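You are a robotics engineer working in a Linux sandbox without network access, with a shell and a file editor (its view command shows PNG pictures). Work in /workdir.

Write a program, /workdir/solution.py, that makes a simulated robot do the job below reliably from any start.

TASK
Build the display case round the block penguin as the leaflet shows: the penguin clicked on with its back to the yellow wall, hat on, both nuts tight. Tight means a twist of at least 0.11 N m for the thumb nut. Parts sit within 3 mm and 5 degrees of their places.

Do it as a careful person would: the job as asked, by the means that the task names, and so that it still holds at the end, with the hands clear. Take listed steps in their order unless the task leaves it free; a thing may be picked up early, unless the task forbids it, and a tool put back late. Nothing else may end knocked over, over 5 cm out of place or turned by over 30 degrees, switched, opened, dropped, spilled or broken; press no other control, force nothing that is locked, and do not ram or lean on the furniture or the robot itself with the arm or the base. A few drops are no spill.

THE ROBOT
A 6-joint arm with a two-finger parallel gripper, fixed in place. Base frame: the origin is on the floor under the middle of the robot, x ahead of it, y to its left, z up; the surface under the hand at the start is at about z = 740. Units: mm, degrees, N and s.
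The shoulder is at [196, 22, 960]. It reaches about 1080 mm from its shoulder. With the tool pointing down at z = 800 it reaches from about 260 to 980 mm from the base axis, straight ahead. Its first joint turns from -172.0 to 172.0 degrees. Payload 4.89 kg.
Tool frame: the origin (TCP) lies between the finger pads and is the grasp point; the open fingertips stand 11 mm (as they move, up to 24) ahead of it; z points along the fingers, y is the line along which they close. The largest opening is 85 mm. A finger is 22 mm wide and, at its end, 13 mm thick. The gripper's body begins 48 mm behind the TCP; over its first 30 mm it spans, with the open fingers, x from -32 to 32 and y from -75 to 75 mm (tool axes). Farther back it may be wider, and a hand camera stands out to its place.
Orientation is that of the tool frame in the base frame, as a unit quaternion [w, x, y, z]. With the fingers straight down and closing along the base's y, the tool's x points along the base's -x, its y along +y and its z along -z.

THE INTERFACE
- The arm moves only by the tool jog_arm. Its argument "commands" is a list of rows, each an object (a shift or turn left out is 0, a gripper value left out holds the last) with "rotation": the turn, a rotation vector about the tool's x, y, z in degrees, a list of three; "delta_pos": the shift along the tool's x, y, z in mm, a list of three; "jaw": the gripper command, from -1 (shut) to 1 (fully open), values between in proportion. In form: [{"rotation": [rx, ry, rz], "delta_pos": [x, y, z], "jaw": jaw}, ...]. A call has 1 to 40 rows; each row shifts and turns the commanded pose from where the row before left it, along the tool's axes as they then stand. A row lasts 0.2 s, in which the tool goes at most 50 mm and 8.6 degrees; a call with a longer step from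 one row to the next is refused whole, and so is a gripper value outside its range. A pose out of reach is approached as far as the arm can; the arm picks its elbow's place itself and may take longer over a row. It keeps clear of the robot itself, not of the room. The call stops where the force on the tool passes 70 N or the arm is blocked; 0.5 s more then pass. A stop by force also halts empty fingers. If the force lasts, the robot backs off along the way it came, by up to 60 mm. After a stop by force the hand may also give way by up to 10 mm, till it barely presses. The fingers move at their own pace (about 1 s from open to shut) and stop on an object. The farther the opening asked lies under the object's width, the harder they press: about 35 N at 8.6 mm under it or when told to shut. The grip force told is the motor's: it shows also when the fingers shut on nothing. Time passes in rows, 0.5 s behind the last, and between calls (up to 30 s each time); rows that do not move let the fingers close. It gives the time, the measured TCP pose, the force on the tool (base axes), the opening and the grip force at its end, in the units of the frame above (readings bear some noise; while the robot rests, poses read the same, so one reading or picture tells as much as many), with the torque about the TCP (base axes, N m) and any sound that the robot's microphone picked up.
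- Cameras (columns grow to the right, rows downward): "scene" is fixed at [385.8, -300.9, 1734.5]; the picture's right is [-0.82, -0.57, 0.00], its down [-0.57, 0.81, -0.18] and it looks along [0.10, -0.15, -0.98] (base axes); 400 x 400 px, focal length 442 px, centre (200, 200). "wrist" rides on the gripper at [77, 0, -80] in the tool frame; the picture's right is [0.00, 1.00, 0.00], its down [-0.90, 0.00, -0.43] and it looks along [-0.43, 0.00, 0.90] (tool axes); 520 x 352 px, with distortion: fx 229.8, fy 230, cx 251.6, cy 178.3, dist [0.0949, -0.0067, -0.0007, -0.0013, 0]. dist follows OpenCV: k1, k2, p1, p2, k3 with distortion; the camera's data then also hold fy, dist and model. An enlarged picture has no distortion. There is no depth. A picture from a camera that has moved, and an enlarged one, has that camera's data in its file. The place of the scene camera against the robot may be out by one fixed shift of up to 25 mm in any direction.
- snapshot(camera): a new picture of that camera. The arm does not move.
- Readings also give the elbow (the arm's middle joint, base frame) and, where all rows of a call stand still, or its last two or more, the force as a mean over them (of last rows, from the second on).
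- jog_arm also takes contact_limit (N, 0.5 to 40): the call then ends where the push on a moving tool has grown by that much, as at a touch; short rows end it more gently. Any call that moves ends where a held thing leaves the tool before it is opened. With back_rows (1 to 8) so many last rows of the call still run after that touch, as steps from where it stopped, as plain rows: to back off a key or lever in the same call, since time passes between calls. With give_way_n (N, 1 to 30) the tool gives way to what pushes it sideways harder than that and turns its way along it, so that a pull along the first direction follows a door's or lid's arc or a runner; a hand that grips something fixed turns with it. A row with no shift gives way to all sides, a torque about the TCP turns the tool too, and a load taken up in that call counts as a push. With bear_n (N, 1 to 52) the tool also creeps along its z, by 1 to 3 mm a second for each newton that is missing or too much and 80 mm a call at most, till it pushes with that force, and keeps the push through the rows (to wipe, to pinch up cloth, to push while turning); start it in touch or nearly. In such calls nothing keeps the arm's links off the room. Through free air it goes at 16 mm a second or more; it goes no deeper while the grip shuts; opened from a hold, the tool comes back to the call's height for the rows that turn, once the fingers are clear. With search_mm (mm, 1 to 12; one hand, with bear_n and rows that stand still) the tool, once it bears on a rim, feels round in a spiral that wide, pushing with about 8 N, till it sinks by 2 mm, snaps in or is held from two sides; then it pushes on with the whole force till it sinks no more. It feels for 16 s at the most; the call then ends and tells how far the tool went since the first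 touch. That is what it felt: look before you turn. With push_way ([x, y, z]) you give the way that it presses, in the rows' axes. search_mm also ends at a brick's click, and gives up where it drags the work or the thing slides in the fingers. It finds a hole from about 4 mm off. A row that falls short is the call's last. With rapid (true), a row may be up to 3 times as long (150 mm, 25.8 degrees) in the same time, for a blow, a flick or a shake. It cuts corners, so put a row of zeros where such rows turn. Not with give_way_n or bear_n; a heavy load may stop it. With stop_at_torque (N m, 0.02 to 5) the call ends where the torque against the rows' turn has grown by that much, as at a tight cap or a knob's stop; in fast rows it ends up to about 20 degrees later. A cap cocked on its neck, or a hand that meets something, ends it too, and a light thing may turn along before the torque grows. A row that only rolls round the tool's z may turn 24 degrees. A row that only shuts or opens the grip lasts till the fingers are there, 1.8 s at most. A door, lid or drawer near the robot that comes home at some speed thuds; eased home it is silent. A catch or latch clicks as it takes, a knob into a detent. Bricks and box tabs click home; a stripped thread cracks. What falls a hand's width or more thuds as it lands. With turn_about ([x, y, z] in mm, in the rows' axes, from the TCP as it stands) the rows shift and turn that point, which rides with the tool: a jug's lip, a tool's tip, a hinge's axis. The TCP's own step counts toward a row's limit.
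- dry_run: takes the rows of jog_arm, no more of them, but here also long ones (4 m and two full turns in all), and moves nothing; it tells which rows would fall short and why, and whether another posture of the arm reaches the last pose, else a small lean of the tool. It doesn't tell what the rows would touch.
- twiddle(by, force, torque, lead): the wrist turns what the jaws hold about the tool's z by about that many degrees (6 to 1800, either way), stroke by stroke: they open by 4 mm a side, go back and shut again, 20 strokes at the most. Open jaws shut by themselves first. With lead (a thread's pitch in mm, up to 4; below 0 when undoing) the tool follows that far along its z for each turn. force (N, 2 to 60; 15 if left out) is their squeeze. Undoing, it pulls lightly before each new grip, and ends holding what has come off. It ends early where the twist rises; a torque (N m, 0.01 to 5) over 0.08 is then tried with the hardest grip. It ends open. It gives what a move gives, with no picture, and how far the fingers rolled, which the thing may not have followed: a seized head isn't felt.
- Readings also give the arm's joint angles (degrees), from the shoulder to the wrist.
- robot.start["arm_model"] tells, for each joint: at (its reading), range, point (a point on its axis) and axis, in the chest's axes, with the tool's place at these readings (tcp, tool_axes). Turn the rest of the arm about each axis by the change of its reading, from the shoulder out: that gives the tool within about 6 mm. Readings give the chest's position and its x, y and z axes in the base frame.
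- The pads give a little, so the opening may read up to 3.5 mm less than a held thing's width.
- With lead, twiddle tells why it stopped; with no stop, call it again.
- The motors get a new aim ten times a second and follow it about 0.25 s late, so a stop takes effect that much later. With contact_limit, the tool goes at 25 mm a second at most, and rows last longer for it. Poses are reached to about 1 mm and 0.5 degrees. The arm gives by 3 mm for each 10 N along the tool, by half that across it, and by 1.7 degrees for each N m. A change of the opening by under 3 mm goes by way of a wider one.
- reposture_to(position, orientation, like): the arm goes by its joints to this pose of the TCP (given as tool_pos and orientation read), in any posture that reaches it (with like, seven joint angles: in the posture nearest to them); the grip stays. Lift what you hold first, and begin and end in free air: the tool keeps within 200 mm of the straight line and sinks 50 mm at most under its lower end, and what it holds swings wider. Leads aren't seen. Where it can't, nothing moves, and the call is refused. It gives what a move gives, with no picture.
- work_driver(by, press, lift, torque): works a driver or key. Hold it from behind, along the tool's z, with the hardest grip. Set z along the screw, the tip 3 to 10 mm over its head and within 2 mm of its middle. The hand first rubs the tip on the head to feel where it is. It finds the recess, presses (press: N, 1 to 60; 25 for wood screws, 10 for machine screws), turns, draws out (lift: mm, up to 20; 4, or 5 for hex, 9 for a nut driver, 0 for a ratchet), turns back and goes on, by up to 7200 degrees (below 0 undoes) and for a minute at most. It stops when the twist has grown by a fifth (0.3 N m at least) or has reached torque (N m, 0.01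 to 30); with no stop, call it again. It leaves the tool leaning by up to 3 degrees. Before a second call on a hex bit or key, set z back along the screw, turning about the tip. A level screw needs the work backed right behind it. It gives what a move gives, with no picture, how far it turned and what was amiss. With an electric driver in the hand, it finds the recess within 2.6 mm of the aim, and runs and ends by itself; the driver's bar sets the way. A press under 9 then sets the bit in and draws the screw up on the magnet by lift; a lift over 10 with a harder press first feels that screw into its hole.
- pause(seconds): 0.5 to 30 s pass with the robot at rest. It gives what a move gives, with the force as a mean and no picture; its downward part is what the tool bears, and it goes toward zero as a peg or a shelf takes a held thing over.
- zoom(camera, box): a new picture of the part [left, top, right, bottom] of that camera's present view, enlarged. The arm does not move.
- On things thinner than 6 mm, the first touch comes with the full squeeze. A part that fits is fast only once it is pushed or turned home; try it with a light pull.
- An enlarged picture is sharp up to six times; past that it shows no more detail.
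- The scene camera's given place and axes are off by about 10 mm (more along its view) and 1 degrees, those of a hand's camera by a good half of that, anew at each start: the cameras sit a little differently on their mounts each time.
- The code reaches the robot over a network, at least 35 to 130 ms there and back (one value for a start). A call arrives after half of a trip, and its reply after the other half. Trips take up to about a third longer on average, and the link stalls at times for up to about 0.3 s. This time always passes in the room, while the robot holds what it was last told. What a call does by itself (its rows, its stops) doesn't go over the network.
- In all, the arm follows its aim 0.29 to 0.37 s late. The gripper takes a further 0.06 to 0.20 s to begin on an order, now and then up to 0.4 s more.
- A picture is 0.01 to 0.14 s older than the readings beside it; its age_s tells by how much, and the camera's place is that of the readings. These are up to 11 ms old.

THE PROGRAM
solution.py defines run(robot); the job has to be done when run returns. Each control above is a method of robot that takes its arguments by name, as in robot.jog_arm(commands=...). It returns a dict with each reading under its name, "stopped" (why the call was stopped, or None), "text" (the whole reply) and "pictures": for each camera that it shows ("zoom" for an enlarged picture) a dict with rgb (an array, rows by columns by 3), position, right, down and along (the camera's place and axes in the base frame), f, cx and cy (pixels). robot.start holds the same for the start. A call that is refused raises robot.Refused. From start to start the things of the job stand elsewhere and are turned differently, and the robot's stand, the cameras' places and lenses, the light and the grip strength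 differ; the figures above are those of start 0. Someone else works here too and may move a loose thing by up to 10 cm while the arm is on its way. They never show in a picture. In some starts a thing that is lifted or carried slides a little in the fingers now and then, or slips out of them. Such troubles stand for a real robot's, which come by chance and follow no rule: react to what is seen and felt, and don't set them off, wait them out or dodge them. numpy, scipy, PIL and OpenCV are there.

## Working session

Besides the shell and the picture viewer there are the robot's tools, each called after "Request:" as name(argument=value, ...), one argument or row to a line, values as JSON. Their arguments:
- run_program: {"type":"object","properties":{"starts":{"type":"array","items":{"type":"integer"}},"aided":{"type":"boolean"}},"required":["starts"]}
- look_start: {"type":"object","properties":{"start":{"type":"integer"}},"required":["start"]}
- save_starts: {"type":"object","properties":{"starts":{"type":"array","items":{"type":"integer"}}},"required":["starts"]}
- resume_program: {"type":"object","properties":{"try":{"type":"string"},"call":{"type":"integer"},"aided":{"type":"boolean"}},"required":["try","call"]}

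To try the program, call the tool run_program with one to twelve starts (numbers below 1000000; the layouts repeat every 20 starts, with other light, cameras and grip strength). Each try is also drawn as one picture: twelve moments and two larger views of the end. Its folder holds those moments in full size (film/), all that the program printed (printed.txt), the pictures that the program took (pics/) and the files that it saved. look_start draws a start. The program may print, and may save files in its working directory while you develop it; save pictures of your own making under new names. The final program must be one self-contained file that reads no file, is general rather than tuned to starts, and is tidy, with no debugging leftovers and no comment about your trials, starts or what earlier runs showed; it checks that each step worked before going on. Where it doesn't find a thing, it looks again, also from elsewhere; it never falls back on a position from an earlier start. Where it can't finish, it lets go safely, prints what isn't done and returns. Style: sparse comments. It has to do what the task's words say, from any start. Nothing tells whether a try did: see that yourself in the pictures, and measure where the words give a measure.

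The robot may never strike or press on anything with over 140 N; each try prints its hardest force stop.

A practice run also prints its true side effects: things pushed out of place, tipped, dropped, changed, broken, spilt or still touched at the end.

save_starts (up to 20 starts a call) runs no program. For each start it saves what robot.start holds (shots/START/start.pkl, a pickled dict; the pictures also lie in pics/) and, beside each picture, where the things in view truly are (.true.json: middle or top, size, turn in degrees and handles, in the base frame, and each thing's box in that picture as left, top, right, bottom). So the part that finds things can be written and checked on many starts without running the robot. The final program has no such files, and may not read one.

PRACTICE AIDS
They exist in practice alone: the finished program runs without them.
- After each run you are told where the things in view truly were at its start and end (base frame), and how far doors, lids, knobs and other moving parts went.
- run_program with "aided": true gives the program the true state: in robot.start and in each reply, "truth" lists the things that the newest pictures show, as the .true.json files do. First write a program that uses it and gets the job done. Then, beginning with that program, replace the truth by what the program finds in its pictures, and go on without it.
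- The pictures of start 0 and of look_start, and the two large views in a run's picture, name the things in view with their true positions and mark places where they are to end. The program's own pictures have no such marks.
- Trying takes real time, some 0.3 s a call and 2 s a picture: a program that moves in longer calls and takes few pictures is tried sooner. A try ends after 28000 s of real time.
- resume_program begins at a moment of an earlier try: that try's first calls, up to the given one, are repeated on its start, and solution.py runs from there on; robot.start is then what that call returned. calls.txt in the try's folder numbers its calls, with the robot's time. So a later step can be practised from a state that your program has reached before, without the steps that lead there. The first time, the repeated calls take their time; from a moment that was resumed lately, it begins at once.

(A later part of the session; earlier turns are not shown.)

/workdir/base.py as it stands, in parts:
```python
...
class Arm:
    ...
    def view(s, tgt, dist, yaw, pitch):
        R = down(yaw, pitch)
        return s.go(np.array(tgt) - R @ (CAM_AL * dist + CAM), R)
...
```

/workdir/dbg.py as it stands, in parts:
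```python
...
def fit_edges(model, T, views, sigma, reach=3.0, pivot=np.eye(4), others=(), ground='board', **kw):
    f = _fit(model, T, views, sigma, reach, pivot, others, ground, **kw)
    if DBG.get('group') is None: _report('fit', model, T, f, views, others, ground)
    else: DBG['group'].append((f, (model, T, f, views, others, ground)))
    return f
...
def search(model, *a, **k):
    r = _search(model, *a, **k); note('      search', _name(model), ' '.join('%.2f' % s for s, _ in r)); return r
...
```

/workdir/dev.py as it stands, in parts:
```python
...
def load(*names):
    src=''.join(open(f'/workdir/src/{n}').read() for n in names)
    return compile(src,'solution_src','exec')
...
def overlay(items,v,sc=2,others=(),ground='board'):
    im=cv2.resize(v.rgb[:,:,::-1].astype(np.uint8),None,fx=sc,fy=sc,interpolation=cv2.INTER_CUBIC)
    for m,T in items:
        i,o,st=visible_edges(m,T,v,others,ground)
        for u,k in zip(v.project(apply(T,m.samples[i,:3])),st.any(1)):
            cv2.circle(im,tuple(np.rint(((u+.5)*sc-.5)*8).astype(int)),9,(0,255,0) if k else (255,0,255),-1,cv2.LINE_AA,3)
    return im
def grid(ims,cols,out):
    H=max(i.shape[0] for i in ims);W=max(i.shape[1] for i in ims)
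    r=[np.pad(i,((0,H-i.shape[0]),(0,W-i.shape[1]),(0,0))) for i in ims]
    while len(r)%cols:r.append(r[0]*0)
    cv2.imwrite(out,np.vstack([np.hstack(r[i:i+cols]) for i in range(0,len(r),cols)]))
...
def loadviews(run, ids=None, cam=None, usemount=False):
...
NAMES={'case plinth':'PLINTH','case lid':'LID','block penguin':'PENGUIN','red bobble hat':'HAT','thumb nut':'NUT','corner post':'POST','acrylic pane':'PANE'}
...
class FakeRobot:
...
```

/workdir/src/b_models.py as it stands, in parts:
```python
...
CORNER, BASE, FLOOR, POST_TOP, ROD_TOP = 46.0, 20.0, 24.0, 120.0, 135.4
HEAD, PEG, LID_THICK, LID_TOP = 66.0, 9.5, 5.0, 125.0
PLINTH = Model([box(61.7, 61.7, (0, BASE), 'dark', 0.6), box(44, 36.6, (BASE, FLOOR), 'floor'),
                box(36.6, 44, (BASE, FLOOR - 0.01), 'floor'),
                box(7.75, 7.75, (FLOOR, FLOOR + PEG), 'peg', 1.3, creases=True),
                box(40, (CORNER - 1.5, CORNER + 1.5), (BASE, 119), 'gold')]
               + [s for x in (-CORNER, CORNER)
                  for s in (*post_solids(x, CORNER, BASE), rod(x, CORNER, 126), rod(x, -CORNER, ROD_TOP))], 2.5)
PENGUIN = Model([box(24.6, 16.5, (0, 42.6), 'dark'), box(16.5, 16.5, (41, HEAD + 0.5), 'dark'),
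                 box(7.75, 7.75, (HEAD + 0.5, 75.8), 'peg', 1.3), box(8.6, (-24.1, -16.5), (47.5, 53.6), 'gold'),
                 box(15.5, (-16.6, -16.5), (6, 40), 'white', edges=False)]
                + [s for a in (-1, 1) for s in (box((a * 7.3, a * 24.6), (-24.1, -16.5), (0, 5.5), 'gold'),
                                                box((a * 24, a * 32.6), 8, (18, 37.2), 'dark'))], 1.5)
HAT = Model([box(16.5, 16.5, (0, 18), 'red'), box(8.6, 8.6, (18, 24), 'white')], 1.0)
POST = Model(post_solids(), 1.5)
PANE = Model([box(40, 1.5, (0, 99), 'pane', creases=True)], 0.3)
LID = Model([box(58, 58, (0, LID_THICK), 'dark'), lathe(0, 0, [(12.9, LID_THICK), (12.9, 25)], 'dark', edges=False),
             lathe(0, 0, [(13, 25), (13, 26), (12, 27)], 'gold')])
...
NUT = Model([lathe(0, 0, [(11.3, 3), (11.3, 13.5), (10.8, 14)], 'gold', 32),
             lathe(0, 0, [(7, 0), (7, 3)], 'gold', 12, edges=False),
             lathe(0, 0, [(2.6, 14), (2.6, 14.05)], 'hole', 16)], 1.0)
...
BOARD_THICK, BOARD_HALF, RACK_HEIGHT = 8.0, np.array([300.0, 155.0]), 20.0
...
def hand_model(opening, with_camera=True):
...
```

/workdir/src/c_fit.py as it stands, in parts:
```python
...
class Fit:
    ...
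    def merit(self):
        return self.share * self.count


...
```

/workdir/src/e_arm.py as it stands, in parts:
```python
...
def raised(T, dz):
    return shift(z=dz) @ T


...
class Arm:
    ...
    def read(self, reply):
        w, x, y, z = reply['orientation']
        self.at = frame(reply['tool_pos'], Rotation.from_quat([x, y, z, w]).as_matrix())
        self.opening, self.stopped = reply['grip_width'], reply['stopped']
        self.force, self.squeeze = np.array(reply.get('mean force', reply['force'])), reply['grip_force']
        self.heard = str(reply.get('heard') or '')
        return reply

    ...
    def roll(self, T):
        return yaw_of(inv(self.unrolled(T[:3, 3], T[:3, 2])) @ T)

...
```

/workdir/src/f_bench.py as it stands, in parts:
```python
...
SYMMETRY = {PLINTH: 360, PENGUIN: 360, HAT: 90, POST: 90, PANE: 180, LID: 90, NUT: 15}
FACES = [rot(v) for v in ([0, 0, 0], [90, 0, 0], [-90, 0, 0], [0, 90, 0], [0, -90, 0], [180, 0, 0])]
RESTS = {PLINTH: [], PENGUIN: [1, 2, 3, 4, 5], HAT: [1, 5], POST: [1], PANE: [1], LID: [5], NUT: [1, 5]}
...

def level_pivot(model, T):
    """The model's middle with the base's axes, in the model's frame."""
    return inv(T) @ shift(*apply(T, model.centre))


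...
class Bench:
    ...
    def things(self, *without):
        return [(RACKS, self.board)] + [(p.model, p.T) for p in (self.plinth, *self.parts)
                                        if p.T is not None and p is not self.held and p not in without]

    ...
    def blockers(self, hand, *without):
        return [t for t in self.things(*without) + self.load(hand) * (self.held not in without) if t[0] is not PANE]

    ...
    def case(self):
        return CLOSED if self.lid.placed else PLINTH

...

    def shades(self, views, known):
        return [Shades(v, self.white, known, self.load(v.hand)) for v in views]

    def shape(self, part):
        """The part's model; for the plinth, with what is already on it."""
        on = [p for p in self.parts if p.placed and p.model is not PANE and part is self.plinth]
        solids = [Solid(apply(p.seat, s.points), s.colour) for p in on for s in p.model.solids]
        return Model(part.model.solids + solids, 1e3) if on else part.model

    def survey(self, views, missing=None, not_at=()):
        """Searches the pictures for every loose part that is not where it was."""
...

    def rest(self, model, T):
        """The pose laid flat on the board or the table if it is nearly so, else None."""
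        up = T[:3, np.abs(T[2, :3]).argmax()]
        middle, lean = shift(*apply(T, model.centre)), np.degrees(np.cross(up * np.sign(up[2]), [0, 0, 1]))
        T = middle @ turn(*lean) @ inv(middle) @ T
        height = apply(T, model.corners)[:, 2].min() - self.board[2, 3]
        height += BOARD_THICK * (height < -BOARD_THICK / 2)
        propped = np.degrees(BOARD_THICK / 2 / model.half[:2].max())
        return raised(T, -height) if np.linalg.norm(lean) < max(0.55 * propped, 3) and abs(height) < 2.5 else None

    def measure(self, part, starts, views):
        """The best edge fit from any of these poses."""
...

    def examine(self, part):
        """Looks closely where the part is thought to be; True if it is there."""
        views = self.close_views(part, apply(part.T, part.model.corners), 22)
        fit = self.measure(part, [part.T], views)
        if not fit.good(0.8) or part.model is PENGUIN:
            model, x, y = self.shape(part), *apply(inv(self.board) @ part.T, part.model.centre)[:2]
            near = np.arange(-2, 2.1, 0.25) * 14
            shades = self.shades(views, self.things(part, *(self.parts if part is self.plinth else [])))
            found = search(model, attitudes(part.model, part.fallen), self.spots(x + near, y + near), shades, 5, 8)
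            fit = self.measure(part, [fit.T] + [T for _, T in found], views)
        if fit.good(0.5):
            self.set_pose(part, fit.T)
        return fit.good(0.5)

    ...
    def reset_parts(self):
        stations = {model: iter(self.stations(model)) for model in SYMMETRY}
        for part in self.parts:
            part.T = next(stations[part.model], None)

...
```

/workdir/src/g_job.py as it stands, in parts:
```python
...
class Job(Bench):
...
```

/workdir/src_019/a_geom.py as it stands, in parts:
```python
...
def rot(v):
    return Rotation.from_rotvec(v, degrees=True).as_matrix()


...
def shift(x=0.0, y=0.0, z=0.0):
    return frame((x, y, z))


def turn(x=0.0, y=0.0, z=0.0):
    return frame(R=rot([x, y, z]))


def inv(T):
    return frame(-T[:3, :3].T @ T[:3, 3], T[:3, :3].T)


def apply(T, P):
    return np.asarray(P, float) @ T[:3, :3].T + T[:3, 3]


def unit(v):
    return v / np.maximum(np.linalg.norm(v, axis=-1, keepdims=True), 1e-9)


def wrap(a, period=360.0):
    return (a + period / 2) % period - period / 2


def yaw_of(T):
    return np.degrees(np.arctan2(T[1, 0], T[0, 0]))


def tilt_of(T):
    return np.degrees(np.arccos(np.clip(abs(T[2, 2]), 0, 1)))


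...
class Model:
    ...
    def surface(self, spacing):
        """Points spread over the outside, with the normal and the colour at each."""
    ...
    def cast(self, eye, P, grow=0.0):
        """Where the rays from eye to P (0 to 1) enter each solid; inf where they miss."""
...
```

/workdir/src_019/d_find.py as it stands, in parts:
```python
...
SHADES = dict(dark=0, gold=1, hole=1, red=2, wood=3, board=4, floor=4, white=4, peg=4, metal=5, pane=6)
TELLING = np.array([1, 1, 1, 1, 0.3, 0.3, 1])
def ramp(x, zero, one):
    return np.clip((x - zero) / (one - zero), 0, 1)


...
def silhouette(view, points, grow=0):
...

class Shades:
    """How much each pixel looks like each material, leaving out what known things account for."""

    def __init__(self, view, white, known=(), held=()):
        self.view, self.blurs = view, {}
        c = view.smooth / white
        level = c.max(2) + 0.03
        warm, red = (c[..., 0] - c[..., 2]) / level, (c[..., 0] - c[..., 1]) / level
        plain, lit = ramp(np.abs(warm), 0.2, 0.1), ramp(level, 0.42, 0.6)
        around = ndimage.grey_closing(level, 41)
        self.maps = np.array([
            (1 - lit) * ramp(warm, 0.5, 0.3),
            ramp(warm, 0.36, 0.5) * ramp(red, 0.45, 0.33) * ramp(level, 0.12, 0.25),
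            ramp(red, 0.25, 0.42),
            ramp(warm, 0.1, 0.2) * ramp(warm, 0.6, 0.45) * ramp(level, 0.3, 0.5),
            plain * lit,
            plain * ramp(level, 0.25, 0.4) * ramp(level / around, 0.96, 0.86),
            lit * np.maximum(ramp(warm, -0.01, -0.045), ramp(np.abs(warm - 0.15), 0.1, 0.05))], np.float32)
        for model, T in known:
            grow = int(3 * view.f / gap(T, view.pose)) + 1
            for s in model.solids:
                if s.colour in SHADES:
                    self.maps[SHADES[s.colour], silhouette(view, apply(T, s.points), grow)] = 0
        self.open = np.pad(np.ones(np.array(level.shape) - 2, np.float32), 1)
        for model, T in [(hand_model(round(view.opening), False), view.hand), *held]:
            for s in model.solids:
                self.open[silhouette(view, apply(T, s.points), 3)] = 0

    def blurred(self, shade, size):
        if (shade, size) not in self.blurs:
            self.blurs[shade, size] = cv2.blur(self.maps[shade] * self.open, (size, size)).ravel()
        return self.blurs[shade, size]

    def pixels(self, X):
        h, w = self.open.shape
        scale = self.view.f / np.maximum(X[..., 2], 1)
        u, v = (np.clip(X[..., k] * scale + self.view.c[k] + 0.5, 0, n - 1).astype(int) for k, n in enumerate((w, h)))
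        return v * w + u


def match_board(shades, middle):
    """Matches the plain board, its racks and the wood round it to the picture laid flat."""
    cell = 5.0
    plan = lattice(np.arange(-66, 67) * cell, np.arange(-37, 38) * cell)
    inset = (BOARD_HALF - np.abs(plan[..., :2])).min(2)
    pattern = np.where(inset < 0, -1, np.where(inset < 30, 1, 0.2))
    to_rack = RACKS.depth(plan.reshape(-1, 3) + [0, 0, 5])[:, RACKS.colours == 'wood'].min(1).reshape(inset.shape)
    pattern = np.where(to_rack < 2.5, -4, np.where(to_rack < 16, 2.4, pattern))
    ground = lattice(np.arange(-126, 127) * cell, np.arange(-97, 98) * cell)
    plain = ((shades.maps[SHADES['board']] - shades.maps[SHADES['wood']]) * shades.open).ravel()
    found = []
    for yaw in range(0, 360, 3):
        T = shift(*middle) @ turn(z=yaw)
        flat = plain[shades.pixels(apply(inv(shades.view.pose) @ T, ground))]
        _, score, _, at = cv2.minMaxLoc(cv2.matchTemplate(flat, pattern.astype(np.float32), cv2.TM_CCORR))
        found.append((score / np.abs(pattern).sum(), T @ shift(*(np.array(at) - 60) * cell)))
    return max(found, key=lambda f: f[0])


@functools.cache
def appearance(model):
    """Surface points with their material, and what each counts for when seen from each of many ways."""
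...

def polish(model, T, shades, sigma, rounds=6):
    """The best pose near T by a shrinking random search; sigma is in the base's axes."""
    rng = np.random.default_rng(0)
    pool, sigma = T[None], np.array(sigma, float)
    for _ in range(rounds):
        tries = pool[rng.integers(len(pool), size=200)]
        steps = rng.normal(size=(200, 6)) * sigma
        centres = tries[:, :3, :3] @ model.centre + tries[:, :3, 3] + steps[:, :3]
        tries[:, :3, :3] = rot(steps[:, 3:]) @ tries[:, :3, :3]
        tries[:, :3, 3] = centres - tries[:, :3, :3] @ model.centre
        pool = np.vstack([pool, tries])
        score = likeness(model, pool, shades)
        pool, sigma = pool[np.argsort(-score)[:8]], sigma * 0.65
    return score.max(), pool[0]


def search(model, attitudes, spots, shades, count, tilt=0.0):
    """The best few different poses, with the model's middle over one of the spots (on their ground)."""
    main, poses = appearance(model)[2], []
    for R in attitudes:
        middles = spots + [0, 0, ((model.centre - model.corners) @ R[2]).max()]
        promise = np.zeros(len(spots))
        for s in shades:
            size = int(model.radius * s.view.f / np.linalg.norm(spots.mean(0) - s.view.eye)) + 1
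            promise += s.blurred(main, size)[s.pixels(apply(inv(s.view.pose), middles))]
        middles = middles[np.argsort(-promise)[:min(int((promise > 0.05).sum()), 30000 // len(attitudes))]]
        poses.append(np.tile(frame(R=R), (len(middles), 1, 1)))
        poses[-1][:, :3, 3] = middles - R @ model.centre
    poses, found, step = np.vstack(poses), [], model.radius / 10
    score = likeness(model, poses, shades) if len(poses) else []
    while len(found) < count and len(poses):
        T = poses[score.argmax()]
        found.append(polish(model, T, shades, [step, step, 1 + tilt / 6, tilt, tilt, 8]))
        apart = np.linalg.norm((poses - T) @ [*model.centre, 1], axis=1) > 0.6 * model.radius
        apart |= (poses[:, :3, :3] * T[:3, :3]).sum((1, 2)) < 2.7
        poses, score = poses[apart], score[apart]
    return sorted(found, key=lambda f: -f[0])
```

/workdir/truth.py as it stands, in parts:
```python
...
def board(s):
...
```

```bash
cd /workdir && cp -r src src_023 && python3 - <<'EOF'
s=open('src/d_find.py').read()
a=s.index('class Shades:');b=s.index('    def pixels(self, X):')
s=s[:a]+'''class Shades:
    """How much each pixel looks like each material, and where that is not owed to known things."""

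    def __init__(self, view, white, known=(), held=()):
        self.view, self.blurs = view, {}
        c = view.smooth / white
        level = c.max(2) + 0.03
        warm, red = (c[..., 0] - c[..., 2]) / level, (c[..., 0] - c[..., 1]) / level
        plain, lit = ramp(np.abs(warm), 0.2, 0.1), ramp(level, 0.42, 0.6)
        cyan = cv2.blur(0.41 * warm - red, (3, 3))
        slope = np.tensordot([1j, 1], np.gradient(np.log(c.mean(2) + 0.05)), 1)
        grain = ndimage.uniform_filter(slope ** 2 / (np.abs(slope) ** 2 + 0.02 ** 2), int(view.f / 40) | 1)
        self.grain = (grain / (np.abs(grain) + 1e-6)).astype(np.complex64).ravel()
        self.maps = np.array([
            (1 - lit) * ramp(warm, 0.5, 0.3),
            ramp(warm, 0.36, 0.5) * ramp(red, 0.45, 0.33) * ramp(level, 0.12, 0.25),
            ramp(red, 0.25, 0.42),
            ramp(warm, 0.1, 0.2) * ramp(warm, 0.6, 0.45) * ramp(level, 0.3, 0.5),
            plain * lit,
            ramp(np.abs(warm), 0.3, 0.2) * ramp(level, 0.2, 0.35) * ramp(np.abs(grain), 0.1, 0.5),
            ramp(level, 0.3, 0.45) * ramp(warm, 0.3, 0.2) * ramp(cyan - np.median(cyan), 0.007, 0.017)], np.float32)
        self.open = np.ones_like(self.maps)
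        solids = [(apply(T, s.points), s.colour) for model, T in known for s in model.solids]
        for P, colour in sorted(solids, key=lambda s: s[0][:, 2].max() + 999 * (s[1] == 'pane')):
            if colour != 'pane':
                self.open[:, silhouette(view, P)] = np.ptp(P[:, 2]) < 30
            self.open[SHADES[colour], silhouette(view, P, int(4 * view.f / np.linalg.norm(P[0] - view.eye)) + 1)] = 0
        for model, T in [(hand_model(round(view.opening), False), view.hand), *held]:
            for s in model.solids:
                self.open[:, silhouette(view, apply(T, s.points), 3)] = 0
        self.open[:, [0, -1]] = self.open[:, :, [0, -1]] = 0
        self.maps *= self.open

    def blurred(self, shade, size):
        if (shade, size) not in self.blurs:
            self.blurs[shade, size] = cv2.blur(self.maps[shade], (size, size)).ravel()
        return self.blurs[shade, size]

'''+s[b:]
s=s.replace("h, w = self.open.shape\n","h, w = self.open.shape[1:]\n")
s=s.replace("plain = ((shades.maps[SHADES['board']] - shades.maps[SHADES['wood']]) * shades.open).ravel()","plain = (shades.maps[SHADES['board']] - shades.maps[SHADES['wood']]).ravel()")
a=s.index('@functools.cache\ndef appearance');b=s.index('def polish')
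s=s[:a]+'''class Appearance:
    """A model's surface points with their shades, and for many ways of seeing it their weights and a rim round it."""

    def __init__(self, model):
        spacing = np.sqrt(len(model.surface(model.radius / 8)[0]) / 400) * model.radius / 8
        points, normals, colours = model.surface(spacing)
        z, angle = np.linspace(-0.995, 0.995, 160), np.arange(160) * 2.39996
        self.ways = np.c_[np.sqrt(1 - z ** 2) * np.cos(angle), np.sqrt(1 - z ** 2) * np.sin(angle), z]
        eyes = model.centre + 9 * model.radius * self.ways
        weights = np.array([np.maximum(normals @ way, 0) * (model.cast(eye, points + 0.1 * normals).min(1) > 1)
                            for way, eye in zip(self.ways, eyes)], np.float32)
        self.points, self.shade = points.astype(np.float32), np.array([SHADES[c] for c in colours])
        which = np.unique(colours, return_inverse=True)[1]
        weights *= TELLING[self.shade] / np.sqrt(np.bincount(which, weights.mean(0))[which] + 0.1)
        self.weights, self.main = weights, np.bincount(self.shade, weights.sum(0)).argmax()
        self.rims = np.array([self.rim(model, way) for way in self.ways], np.float32)

    @staticmethod
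    def rim(model, way, count=24):
        across = unit(np.cross(way, [0.6, 0.8, 0]))
        loop = model.corners[ConvexHull(model.corners @ np.c_[across, np.cross(way, across)]).vertices]
        sides = np.roll(loop, -1, 0) - loop
        ends = np.cumsum(np.linalg.norm(np.cross(sides, way), axis=1))
        at = np.interp((np.arange(count) + 0.5) / count * ends[-1], np.r_[0, ends], np.arange(len(loop) + 1))
        k = at.astype(int)
        return loop[k] + sides[k] * (at - k)[:, None] + unit(np.cross(sides[k], way)) * (4 + model.radius / 15)


appearance = functools.cache(Appearance)


def likeness(model, poses, shades):
    """For each pose, how well the colours agree with the model and end round it (0 to 1)."""
    if len(poses) > 3000:
        return np.concatenate([likeness(model, poses[i:i + 3000], shades) for i in range(0, len(poses), 3000)])
    look = appearance(model)
    agree, seen, whole, spill = np.zeros((4, len(poses)))
    for s in shades:
        M = (inv(s.view.pose) @ poses).astype(np.float32)
        R, p = M[:, :3, :3].transpose(0, 2, 1), M[:, None, :3, 3]
        centre = model.centre @ R + p[:, 0]
        way = (np.einsum('nij,nj->ni', R, -centre) @ look.ways.T).argmax(1)
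        at = s.pixels(look.points @ R + p)
        value, w = s.maps.ravel()[at + look.shade * s.grain.size], look.weights[way]
        if model is POST:  # it is told by the lines that run along it
            axis = unit(R[:, 2, :2] - centre[:, :2] / centre[:, 2:] * R[:, 2, 2:]) @ [1, -1j]
            value = value * np.maximum(-(s.grain[at] * axis[:, None].astype(np.complex64) ** 2).real, 0) ** 2
        shown = (w * s.open.ravel()[at + look.shade * s.grain.size]).sum(1)
        agree, seen, whole = agree + (w * value).sum(1), seen + shown, whole + w.sum(1) / len(shades)
        spill += shown * s.maps[look.main].ravel()[s.pixels(look.rims[way] @ R + p)].mean(1)
    return (agree - 0.7 * spill) / np.maximum(seen, 0.7 * whole)


'''+s[b:]
s=s.replace("main, poses = appearance(model)[2], []","main, poses = appearance(model).main, []")
s=s.replace("[step, step, 1 + tilt / 6, tilt, tilt, 8]","[step, step, 1 + tilt / 3, tilt, tilt, 8]")
open('src/d_find.py','w').write(s)
EOF
cat > es.py <<'EOF'
# offline survey check
from dev import *
import os,re,time
TN={v:k for k,v in NAMES.items()}
def mkjob(run,st):
    j=Job(FakeRobot(int(run.split('start')[1])));j.board,j.white=st['board'],st['white']
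    for p in (j.plinth,*j.parts): p.T,p.placed=st['parts'][p.name]
    return j
def err(p,views,T=None):
    T=p.T if T is None else T
    if T is None: return 999,0,0
    name=[k for k in TN if globals()[k] is p.model][0];c=apply(T,p.model.centre)
    ts=[t for v in views for t in v.truth or [] if t['name']==TN[name]]
    if not ts: return -1,0,0
    t=min(ts,key=lambda t:np.linalg.norm(t['centre']-c))
    return np.linalg.norm(t['centre']-c-[0,0,1.5]),wrap(yaw_of(T)-t['yaw'],SYMMETRY[p.model]),t['tilt']
if __name__=='__main__':
  for run in [os.path.basename(r) for a in sys.argv[1:] for r in sorted(glob.glob('runs/'+a+'*'))]:
    fs=sorted(glob.glob(f'runs/{run}/s0[1-9]*.pkl'));st=pickle.load(open(fs[0],'rb'));t=time.time()
    j=mkjob(run,st);vs=loadviews(run,[2,3,4]);j.plinth.T=None;j.reset_parts();j.survey(vs,j.plinth);e0=err(j.plinth,vs)
    vs[0].camera.error=st['error'];j.plinth.T=st['parts']['plinth'][0];j.reset_parts();j.survey(vs)
    print(run,'plinth %.0f/%.0f'%e0[:2],*['%s %.0f/%.0f'%(p.name,*err(p,vs)[:2]) for p in j.parts if p.model not in(POST,PANE)],'%.0fs'%(time.time()-t),flush=True)
EOF
export OMP_NUM_THREADS=1; (python3 es.py 018 019 > o1.txt 2>&1 & python3 es.py 022_start3[1-5] 023 > o2.txt 2>&1; wait); cat o1.txt o2.txt
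```

```text
018_start23 plinth 10/3 penguin 3/1 hat 2/-1 lid 3/-0 left nut 1/5 right nut 1/-3 27s
018_start26 plinth 7/6 penguin 10/-20 hat 4/-2 lid 1/1 left nut 1/-6 right nut 1/-1 24s
019_start0 plinth 3/-2 penguin 2/2 hat 2/2 lid 2/2 left nut 1/-2 right nut 2/-6 23s
019_start19 plinth 3/3 penguin 1/-2 hat 2/1 lid 1/1 left nut 2/0 right nut 2/4 30s
019_start20 plinth 7/0 penguin 1/1 hat 3/-2 lid 2/1 left nut 3/3 right nut 2/-7 25s
019_start21 plinth 3/-1 penguin 2/1 hat 3/14 lid 2/1 left nut 3/7 right nut 1/6 27s
019_start22 plinth 4/1 penguin 2/0 hat 2/1 lid 2/-0 left nut 3/7 right nut 2/-7 26s
019_start27 plinth 12/-1 penguin 12/-2 hat 1/-2 lid 5/3 left nut 2/-1 right nut 3/5 25s
022_start31 plinth 4/0 penguin 1/-1 hat 3/5 lid 5/0 left nut 1/1 right nut 3/-1 27s
022_start32 plinth 4/2 penguin 8/59 hat 2/2 lid 3/1 left nut 4/2 right nut 2/-7 23s
022_start33 plinth 6/3 penguin 1/1 hat 2/2 lid 2/-0 left nut 3/-4 right nut 1/-2 23s
022_start34 plinth 7/-1 penguin 1/-3 hat 2/0 lid 3/1 left nut 2/-0 right nut 2/5 29s
022_start35 plinth 2/2 penguin 1/-1 hat 4/0 lid 3/0 left nut 2/6 right nut 2/7 28s
023_start3 plinth 8/1 penguin 1/1 hat 2/-0 lid 2/-1 left nut 3/-3 right nut 1/3 27s
023_start4 plinth 5/0 penguin 2/-10 hat 2/-2 lid 3/2 left nut 2/-6 right nut 4/-2 25s
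023_start5 plinth 7/3 penguin 2/-2 hat 1/-3 lid 3/1 left nut 3/-3 right nut 4/-7 30s
023_start8 plinth 7/0 penguin 1/1 hat 1/1 lid 2/2 left nut 2/6 right nut 2/1 26s
```

```bash
cd /workdir && python3 - <<'EOF'
def sub(f,a,b):
    s=open(f).read(); assert s.count(a)==1,(f,a,s.count(a)); open(f,'w').write(s.replace(a,b))
f='src/f_bench.py'
s=open(f).read()
a=s.index('FACES = [');b=s.index('def level_pivot')
s=s[:a]+'''FALLS = {PLINTH: [], PENGUIN: [(90, 0), (-90, 0), (0, 90), (0, -90), (180, 0)], HAT: [(90, 0), (180, 0), (150, 0)],
         POST: [(90, 0), (70, 0), (45, 0), (20, 0)], PANE: [(0, 90)] + [(tilt, 0) for tilt in range(15, 91, 15)],
         LID: [(25, 0), (-25, 0), (0, 25), (0, -25), (160, 0)], NUT: [(90, 0), (180, 0)]}
SEARCH_ORDER = [LID, PLINTH, HAT, PENGUIN, NUT, POST, PANE]
FAINT = (POST, PANE)


def attitudes(model, fallen):
    """The ways the model may stand, and with fallen also lie or lean."""
    return ([rot([0, 0, yaw]) for yaw in range(0, SYMMETRY[model], 15)]
            + [rot([0, 0, yaw]) @ rot([*tilt, 0]) for tilt in FALLS[model] * fallen for yaw in range(0, 360, 15)])


'''+s[b:]
open(f,'w').write(s)
sub(f,'''    def shades(self''','''    def spots_round(self, middle, reach, step, fallen):
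        """Places round a point; what has fallen may also lie on other things or on top of the case."""
        x, y = apply(inv(self.board), middle)[:2]
        spots = self.spots(np.arange(x - reach, x + reach, step), np.arange(y - reach, y + reach, step))
        on_case = np.abs(apply(inv(self.plinth.T), spots)[:, :2]).max(1) < 75
        return np.vstack([spots] + [spots + [0, 0, FLOOR - 2], spots[on_case] + [0, 0, LID_TOP]] * fallen)

    def shades(self''')
EOF
cat > ed.py <<'EOF'
# offline hunt check
from es import *
def cases(pats):
    for run in [os.path.basename(r) for a in pats for r in sorted(glob.glob('runs/'+a+'*'))]:
        for f in sorted(glob.glob(f'runs/{run}/d*.pkl')): yield run,pickle.load(open(f,'rb'))
if __name__=='__main__':
  ims=[]
  for run,d in cases(sys.argv[3:]):
    if d['model'] not in sys.argv[2].split(','): continue
    j=mkjob(run,d);vs=loadviews(run,d['ids'],usemount=True);p=[p for p in j.parts if p.name==d['name']][0];t=time.time()
    sh=j.shades(vs,j.things(p));m=p.model
    found=search(m,attitudes(m,True),j.spots_round(d['middle'][:3,3],130,max(m.radius/7,4),True),sh,6,12)
    t1=time.time()-t
    fits=[j.measure(p,[T],vs) for _,T in found[:4]]
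    k=int(np.argmax([f.merit() for f in fits])) if fits else None
    print(run[-6:],d['ids'][0],d['name'],'|',' '.join('%.2f:e%.0f>%.2f/%d:e%.0f'%(s,err(p,vs,T)[0],f.share,f.count,err(p,vs,f.T)[0]) for (s,T),f in zip(found,fits)),'| best',k,'tilt %.0f/%s'%(tilt_of(fits[k].T),err(p,vs,fits[k].T)[2]) if fits else '','%.0f+%.0fs'%(t1,time.time()-t-t1),flush=True)
    if fits: ims.append(overlay([(m,fits[k].T)],vs[0],1))
  grid(ims,3,sys.argv[1])
EOF
export OMP_NUM_THREADS=1; (python3 ed.py v/a.png PANE 023 > o1.txt 2>&1 & python3 ed.py v/b.png POST 023 > o2.txt 2>&1; wait); cat o1.txt o2.txt
```

```text
start3 16 left pane | 0.81:e11>0.63/294:e6 0.79:e6>0.85/373:e1 0.76:e1>0.86/376:e1 0.74:e6>0.39/225:e7 | best 2 tilt 90/90 7+3s
start3 23 right pane | 0.87:e3>0.86/439:e1 0.86:e3>0.87/442:e1 0.84:e16>0.45/224:e13 0.82:e21>0.39/194:e17 | best 1 tilt 90/90 6+2s
start3 30 front pane | 0.97:e4>0.97/473:e1 0.96:e6>0.83/441:e3 0.84:e7>0.86/505:e2 0.81:e4>0.87/513:e2 | best 0 tilt 77/77 6+3s
start4 16 left pane | 0.94:e3>0.91/537:e0 0.94:e7>0.91/535:e0 0.91:e5>0.87/511:e1 0.90:e6>0.91/535:e1 | best 0 tilt 84/96 6+3s
start4 23 right pane | 0.98:e5>0.94/493:e1 0.98:e3>0.94/491:e1 0.90:e7>0.50/238:e8 0.88:e48>0.38/152:e49 | best 0 tilt 83/96 5+3s
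start4 30 front pane | 0.94:e5>0.83/348:e1 0.94:e5>0.80/297:e1 0.93:e2>0.83/307:e1 0.93:e3>0.81/339:e1 | best 0 tilt 86/95 7+3s
start5 16 left pane | 0.90:e5>0.58/319:e5 0.82:e15>0.39/207:e14 0.80:e15>0.40/225:e12 0.80:e19>0.37/192:e18 | best 0 tilt 29/35 6+3s
start5 26 front pane | 0.86:e16>0.60/340:e14 0.80:e19>0.55/323:e18 0.78:e5>0.97/501:e1 0.77:e29>0.34/125:e32 | best 2 tilt 4/3 6+2s
start8 16 left pane | 0.64:e51>0.31/111:e50 0.46:e255>0.34/122:e253 0.44:e251>0.32/127:e252 0.41:e239>0.36/117:e241 | best 3 tilt 11/2 7+2s
start8 23 right pane | 0.78:e49>0.32/20:e48 0.73:e2>0.90/297:e1 0.72:e47>0.46/274:e52 0.72:e4>0.89/294:e1 | best 1 tilt 90/90 7+2s
start8 30 front pane | 0.87:e4>0.93/305:e1 0.86:e7>0.92/301:e1 0.86:e6>0.93/304:e1 0.82:e14>0.65/211:e12 | best 0 tilt 90/90 6+3s
start3 37 left post | 0.67:e190>0.46/129:e188 0.65:e179>0.42/160:e180 0.62:e106>0.56/336:e110 0.61:e106>0.57/351:e111 | best 3 tilt 90/0 8+3s
start3 44 right post | 0.75:e133>0.57/307:e136 0.70:e110>0.69/415:e114 0.69:e111>0.71/415:e114 0.66:e153>0.56/338:e154 | best 2 tilt 77/0 7+3s
start4 37 left post | 0.54:e146>0.54/279:e148 0.53:e143>0.52/223:e143 0.46:e75>0.68/334:e79 0.45:e72>0.76/527:e75 | best 3 tilt 89/0 6+3s
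start4 44 right post | 0.57:e74>0.57/239:e79 0.56:e77>0.61/282:e81 0.51:e74>0.65/454:e78 0.47:e27>0.60/510:e20 | best 3 tilt 83/87 7+3s
start5 33 left post | 0.54:e16>0.64/567:e12 0.53:e15>0.59/527:e11 0.49:e18>0.62/546:e14 0.49:e19>0.62/551:e14 | best 0 tilt 80/90 7+5s
start5 40 right post | 0.54:e11>0.62/533:e9 0.54:e9>0.73/634:e5 0.53:e9>0.82/711:e6 0.48:e24>0.57/494:e28 | best 2 tilt 81/81 7+4s
start8 37 left post | 0.57:e107>0.71/600:e108 0.57:e107>0.65/538:e101 0.47:e95>0.66/608:e92 0.46:e92>0.65/540:e91 | best 0 tilt 90/0 6+4s
start8 44 right post | 0.58:e109>0.64/489:e111 0.58:e107>0.52/407:e107 0.51:e86>0.61/431:e89 0.50:e90>0.56/460:e91 | best 0 tilt 89/0 7+5s
```

View /workdir/v/b.png

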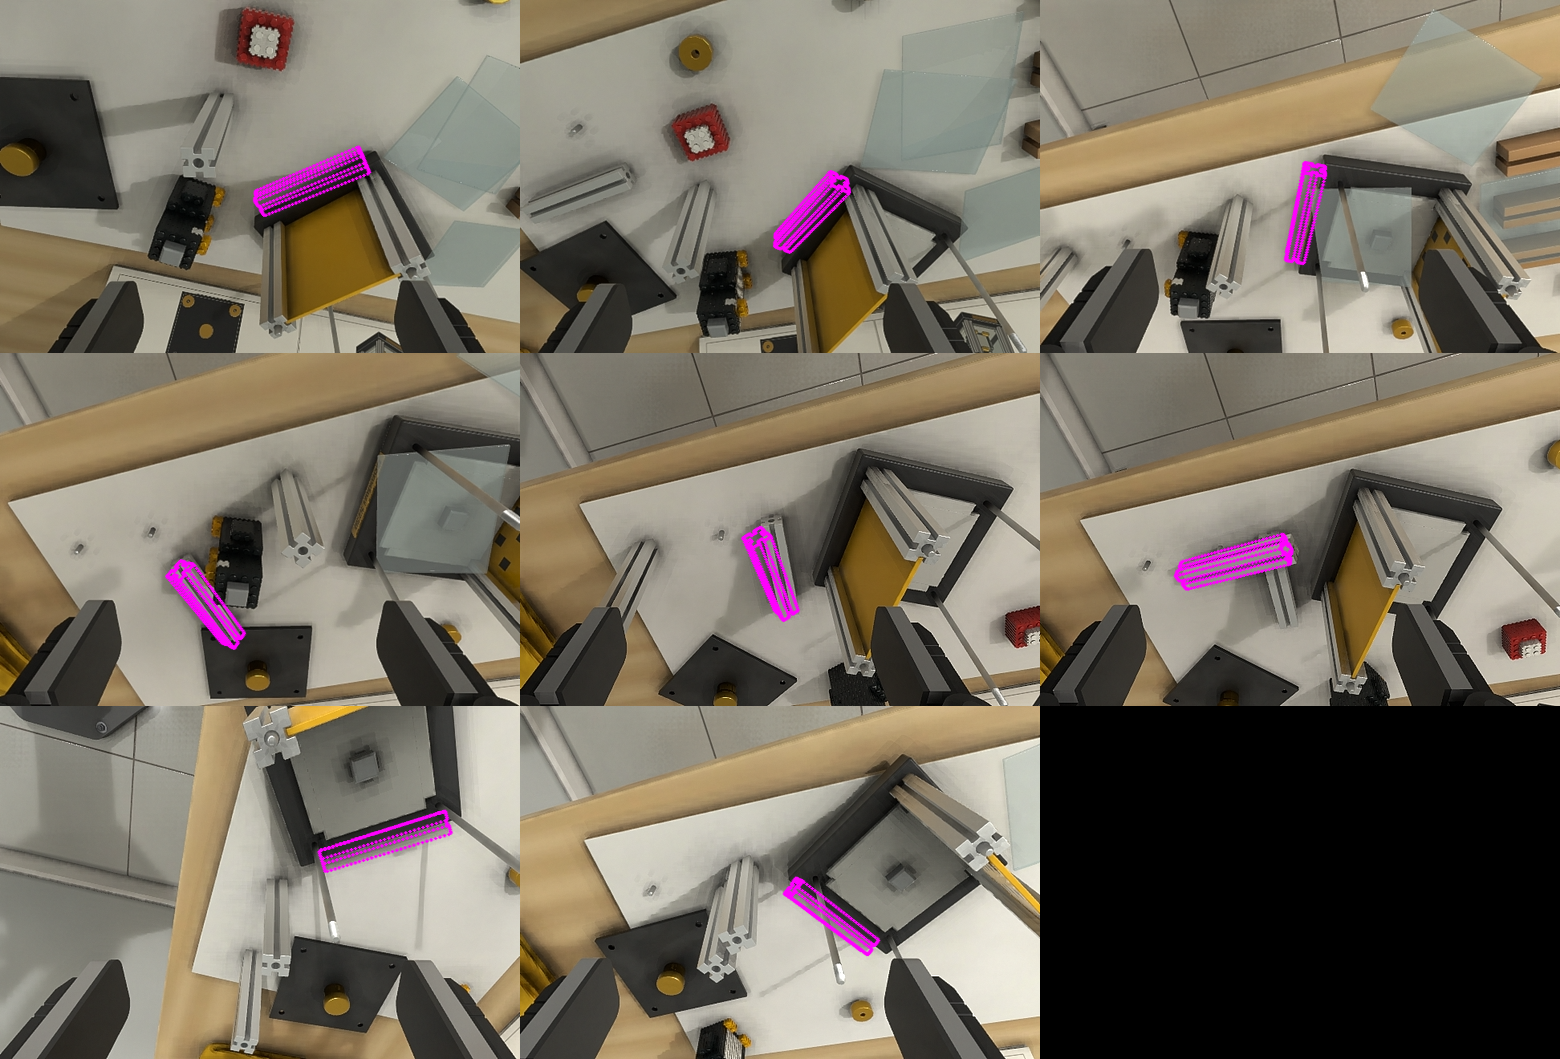

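```bash
cd /workdir && python3 - <<'EOF'
def sub(f,a,b):
    s=open(f).read(); assert s.count(a)==1,(f,a,s.count(a)); open(f,'w').write(s.replace(a,b))
f='src/d_find.py'
sub(f,'''            self.open[SHADES[colour], silhouette(view, P, int(4 * view.f / np.linalg.norm(P[0] - view.eye)) + 1)] = 0
''','''            near = silhouette(view, P, int(4 * view.f / np.linalg.norm(P[0] - view.eye)) + 1)
            self.open[SHADES[colour], near] = 0
            self.open[SHADES['metal'], near] *= colour == 'pane'
''')
sub(f,'''        self.weights, self.main = weights''','''        weights *= (self.shade != SHADES['metal']) | (np.abs(normals[:, 2]) < 0.5)
        self.weights, self.main = weights''')
f='src/f_bench.py'
s=open(f).read()
a=s.index('    def rest(self');b=s.index('    def examine(self')
s=s[:a]+'''    def rest(self, model, T, slack=1.0):
        """The pose laid flat on the board or the table if it is nearly so, else None."""
        up = T[:3, np.abs(T[2, :3]).argmax()]
        middle, lean = shift(*apply(T, model.centre)), np.degrees(np.cross(up * np.sign(up[2]), [0, 0, 1]))
        T = middle @ turn(*lean) @ inv(middle) @ T
        height = apply(T, model.corners)[:, 2].min() - self.board[2, 3]
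        height += BOARD_THICK * (np.abs(apply(inv(self.board), middle[:3, 3])[:2]) > BOARD_HALF).any()
        propped = np.degrees(BOARD_THICK / 2 / model.half[np.abs(T[2, :3]) < 0.5].max())
        flat = np.linalg.norm(lean) < slack * max(0.55 * propped, 2.2) and abs(height) < slack * 2.5
        return raised(T, -height) if flat else None

    def variants(self, model, T):
        """Starting poses for an edge fit, from a rough pose of a fallen part."""
        poses = [T]
        if model is POST:
            level = np.degrees(np.arctan2(T[2, 1], T[2, 0]))
            poses = [T @ turn(z=level + roll) for roll in (0, 30, 60)]
        flats = [self.rest(model, U, 7) for U in poses[:1 if tilt_of(T) > 45 else 3]]
        return poses + [U for U in flats if U is not None]

    def measure(self, part, starts, views, rough=False):
        """The best edge fit from any of these poses."""
        model, others, fits = part.model, self.blockers(views[0].hand, part, self.held), []
        racked = model is PANE and not part.fallen
        for T in starts:
            pivot = level_pivot(model, T)
            if rough:
                T = fit_edges(model, T, views, [6, 6, 4, 5, 5, 5], 12, pivot, others).T
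            fit = fit_edges(model, T, views, [3, 3, 0.3 if racked else 2, 3, 3, 4], 5, pivot, others)
            fits.append(fit_edges(model, fit.T, views, [1, 1, 0.3 if racked else 1, 2, 2, 2], 2, pivot, others))
        fit = max(fits, key=Fit.merit)
        flat = self.rest(model, fit.T)
        if flat is not None and not (model is PANE and tilt_of(flat) < 45):
            fit = fit_edges(model, flat, views, [1, 1, 0.3, 0, 0, 2], 2, level_pivot(model, flat), others)
        return fit

'''+s[b:]
open(f,'w').write(s)
sub('ed.py',"fits=[j.measure(p,[T],vs) for _,T in found[:4]]","p.fallen=True;fits=[j.measure(p,j.variants(m,T),vs,True) for _,T in found[:4]]")
EOF
export OMP_NUM_THREADS=1; (python3 ed.py v/b.png POST 023_start[34] > o1.txt 2>&1 & python3 ed.py v/a.png POST 023_start[58] > o2.txt 2>&1; wait); cat o1.txt o2.txt
```

```text
start3 37 left post | 0.85:e116>0.70/342:e113 0.82:e119>0.80/276:e118 0.64:e103>0.60/338:e98 0.61:e98>0.64/374:e95 | best 3 tilt 86/0 8+19s
start3 44 right post | 0.87:e141>0.64/304:e146 0.86:e112>0.59/373:e112 0.83:e108>0.56/372:e112 0.64:e97>0.70/443:e99 | best 3 tilt 89/0 8+25s
start4 37 left post | 0.81:e68>0.70/583:e64 0.80:e58>0.62/540:e57 0.79:e65>0.73/589:e74 0.58:e22>0.74/692:e20 | best 3 tilt 0/0 7+23s
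start4 44 right post | 0.79:e41>0.56/358:e46 0.77:e42>0.58/402:e31 0.74:e31>0.63/468:e22 0.72:e36>0.61/452:e23 | best 2 tilt 86/87 7+19s
start5 33 left post | 0.56:e12>0.97/859:e1 0.56:e13>0.97/856:e1 0.55:e12>0.97/858:e1 0.55:e20>0.97/855:e1 | best 0 tilt 90/90 8+30s
start5 40 right post | 0.58:e10>0.90/787:e2 0.56:e8>0.90/783:e2 0.54:e37>0.69/599:e27 0.50:e14>0.90/786:e2 | best 0 tilt 81/81 8+29s
start8 37 left post | 0.58:e108>0.76/649:e103 0.56:e21>0.77/718:e18 0.53:e97>0.77/661:e103 0.51:e97>0.69/509:e96 | best 1 tilt 0/0 7+24s
start8 44 right post | 0.60:e107>0.66/583:e111 0.58:e10>0.62/580:e13 0.58:e108>0.64/573:e112 0.51:e20>0.81/760:e10 | best 3 tilt 0/0 6+25s
```

```bash
cd /workdir && cat > e14.py <<'EOF'
from ed import *
ims=[]
for run,i in (('023_start3',37),('023_start4',44),('023_start8',37),('023_start5',33)):
    d=pickle.load(open(f'runs/{run}/d{i:03d}.pkl','rb'));j=mkjob(run,d);v=loadviews(run,d['ids'][1:2],usemount=True)[0]
    p=[p for p in j.parts if p.name==d['name']][0]
    s=j.shades([v],j.things(p))[0]
    g=np.log((v.smooth/d['white']).mean(2)+.05)
    g2=g-cv2.GaussianBlur(g,(0,0),2.5);z=np.tensordot([1j,1],np.gradient(g2),1)
    e=np.abs(ndimage.uniform_filter(z*z/(np.abs(z)**2+.012**2),9))
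    row=[v.rgb[:,:,::-1].astype(np.uint8)]+[cv2.cvtColor((np.clip(x,0,1)*255).astype(np.uint8),cv2.COLOR_GRAY2BGR) for x in (s.maps[5],e)]
    row[1][s.open[5]==0]=(90,0,0)
    ims+=[cv2.resize(x,None,fx=.8,fy=.8,interpolation=cv2.INTER_AREA) for x in row]
grid(ims,3,'v/a.png')
EOF
python3 e14.py
```

```text
(no output)
```

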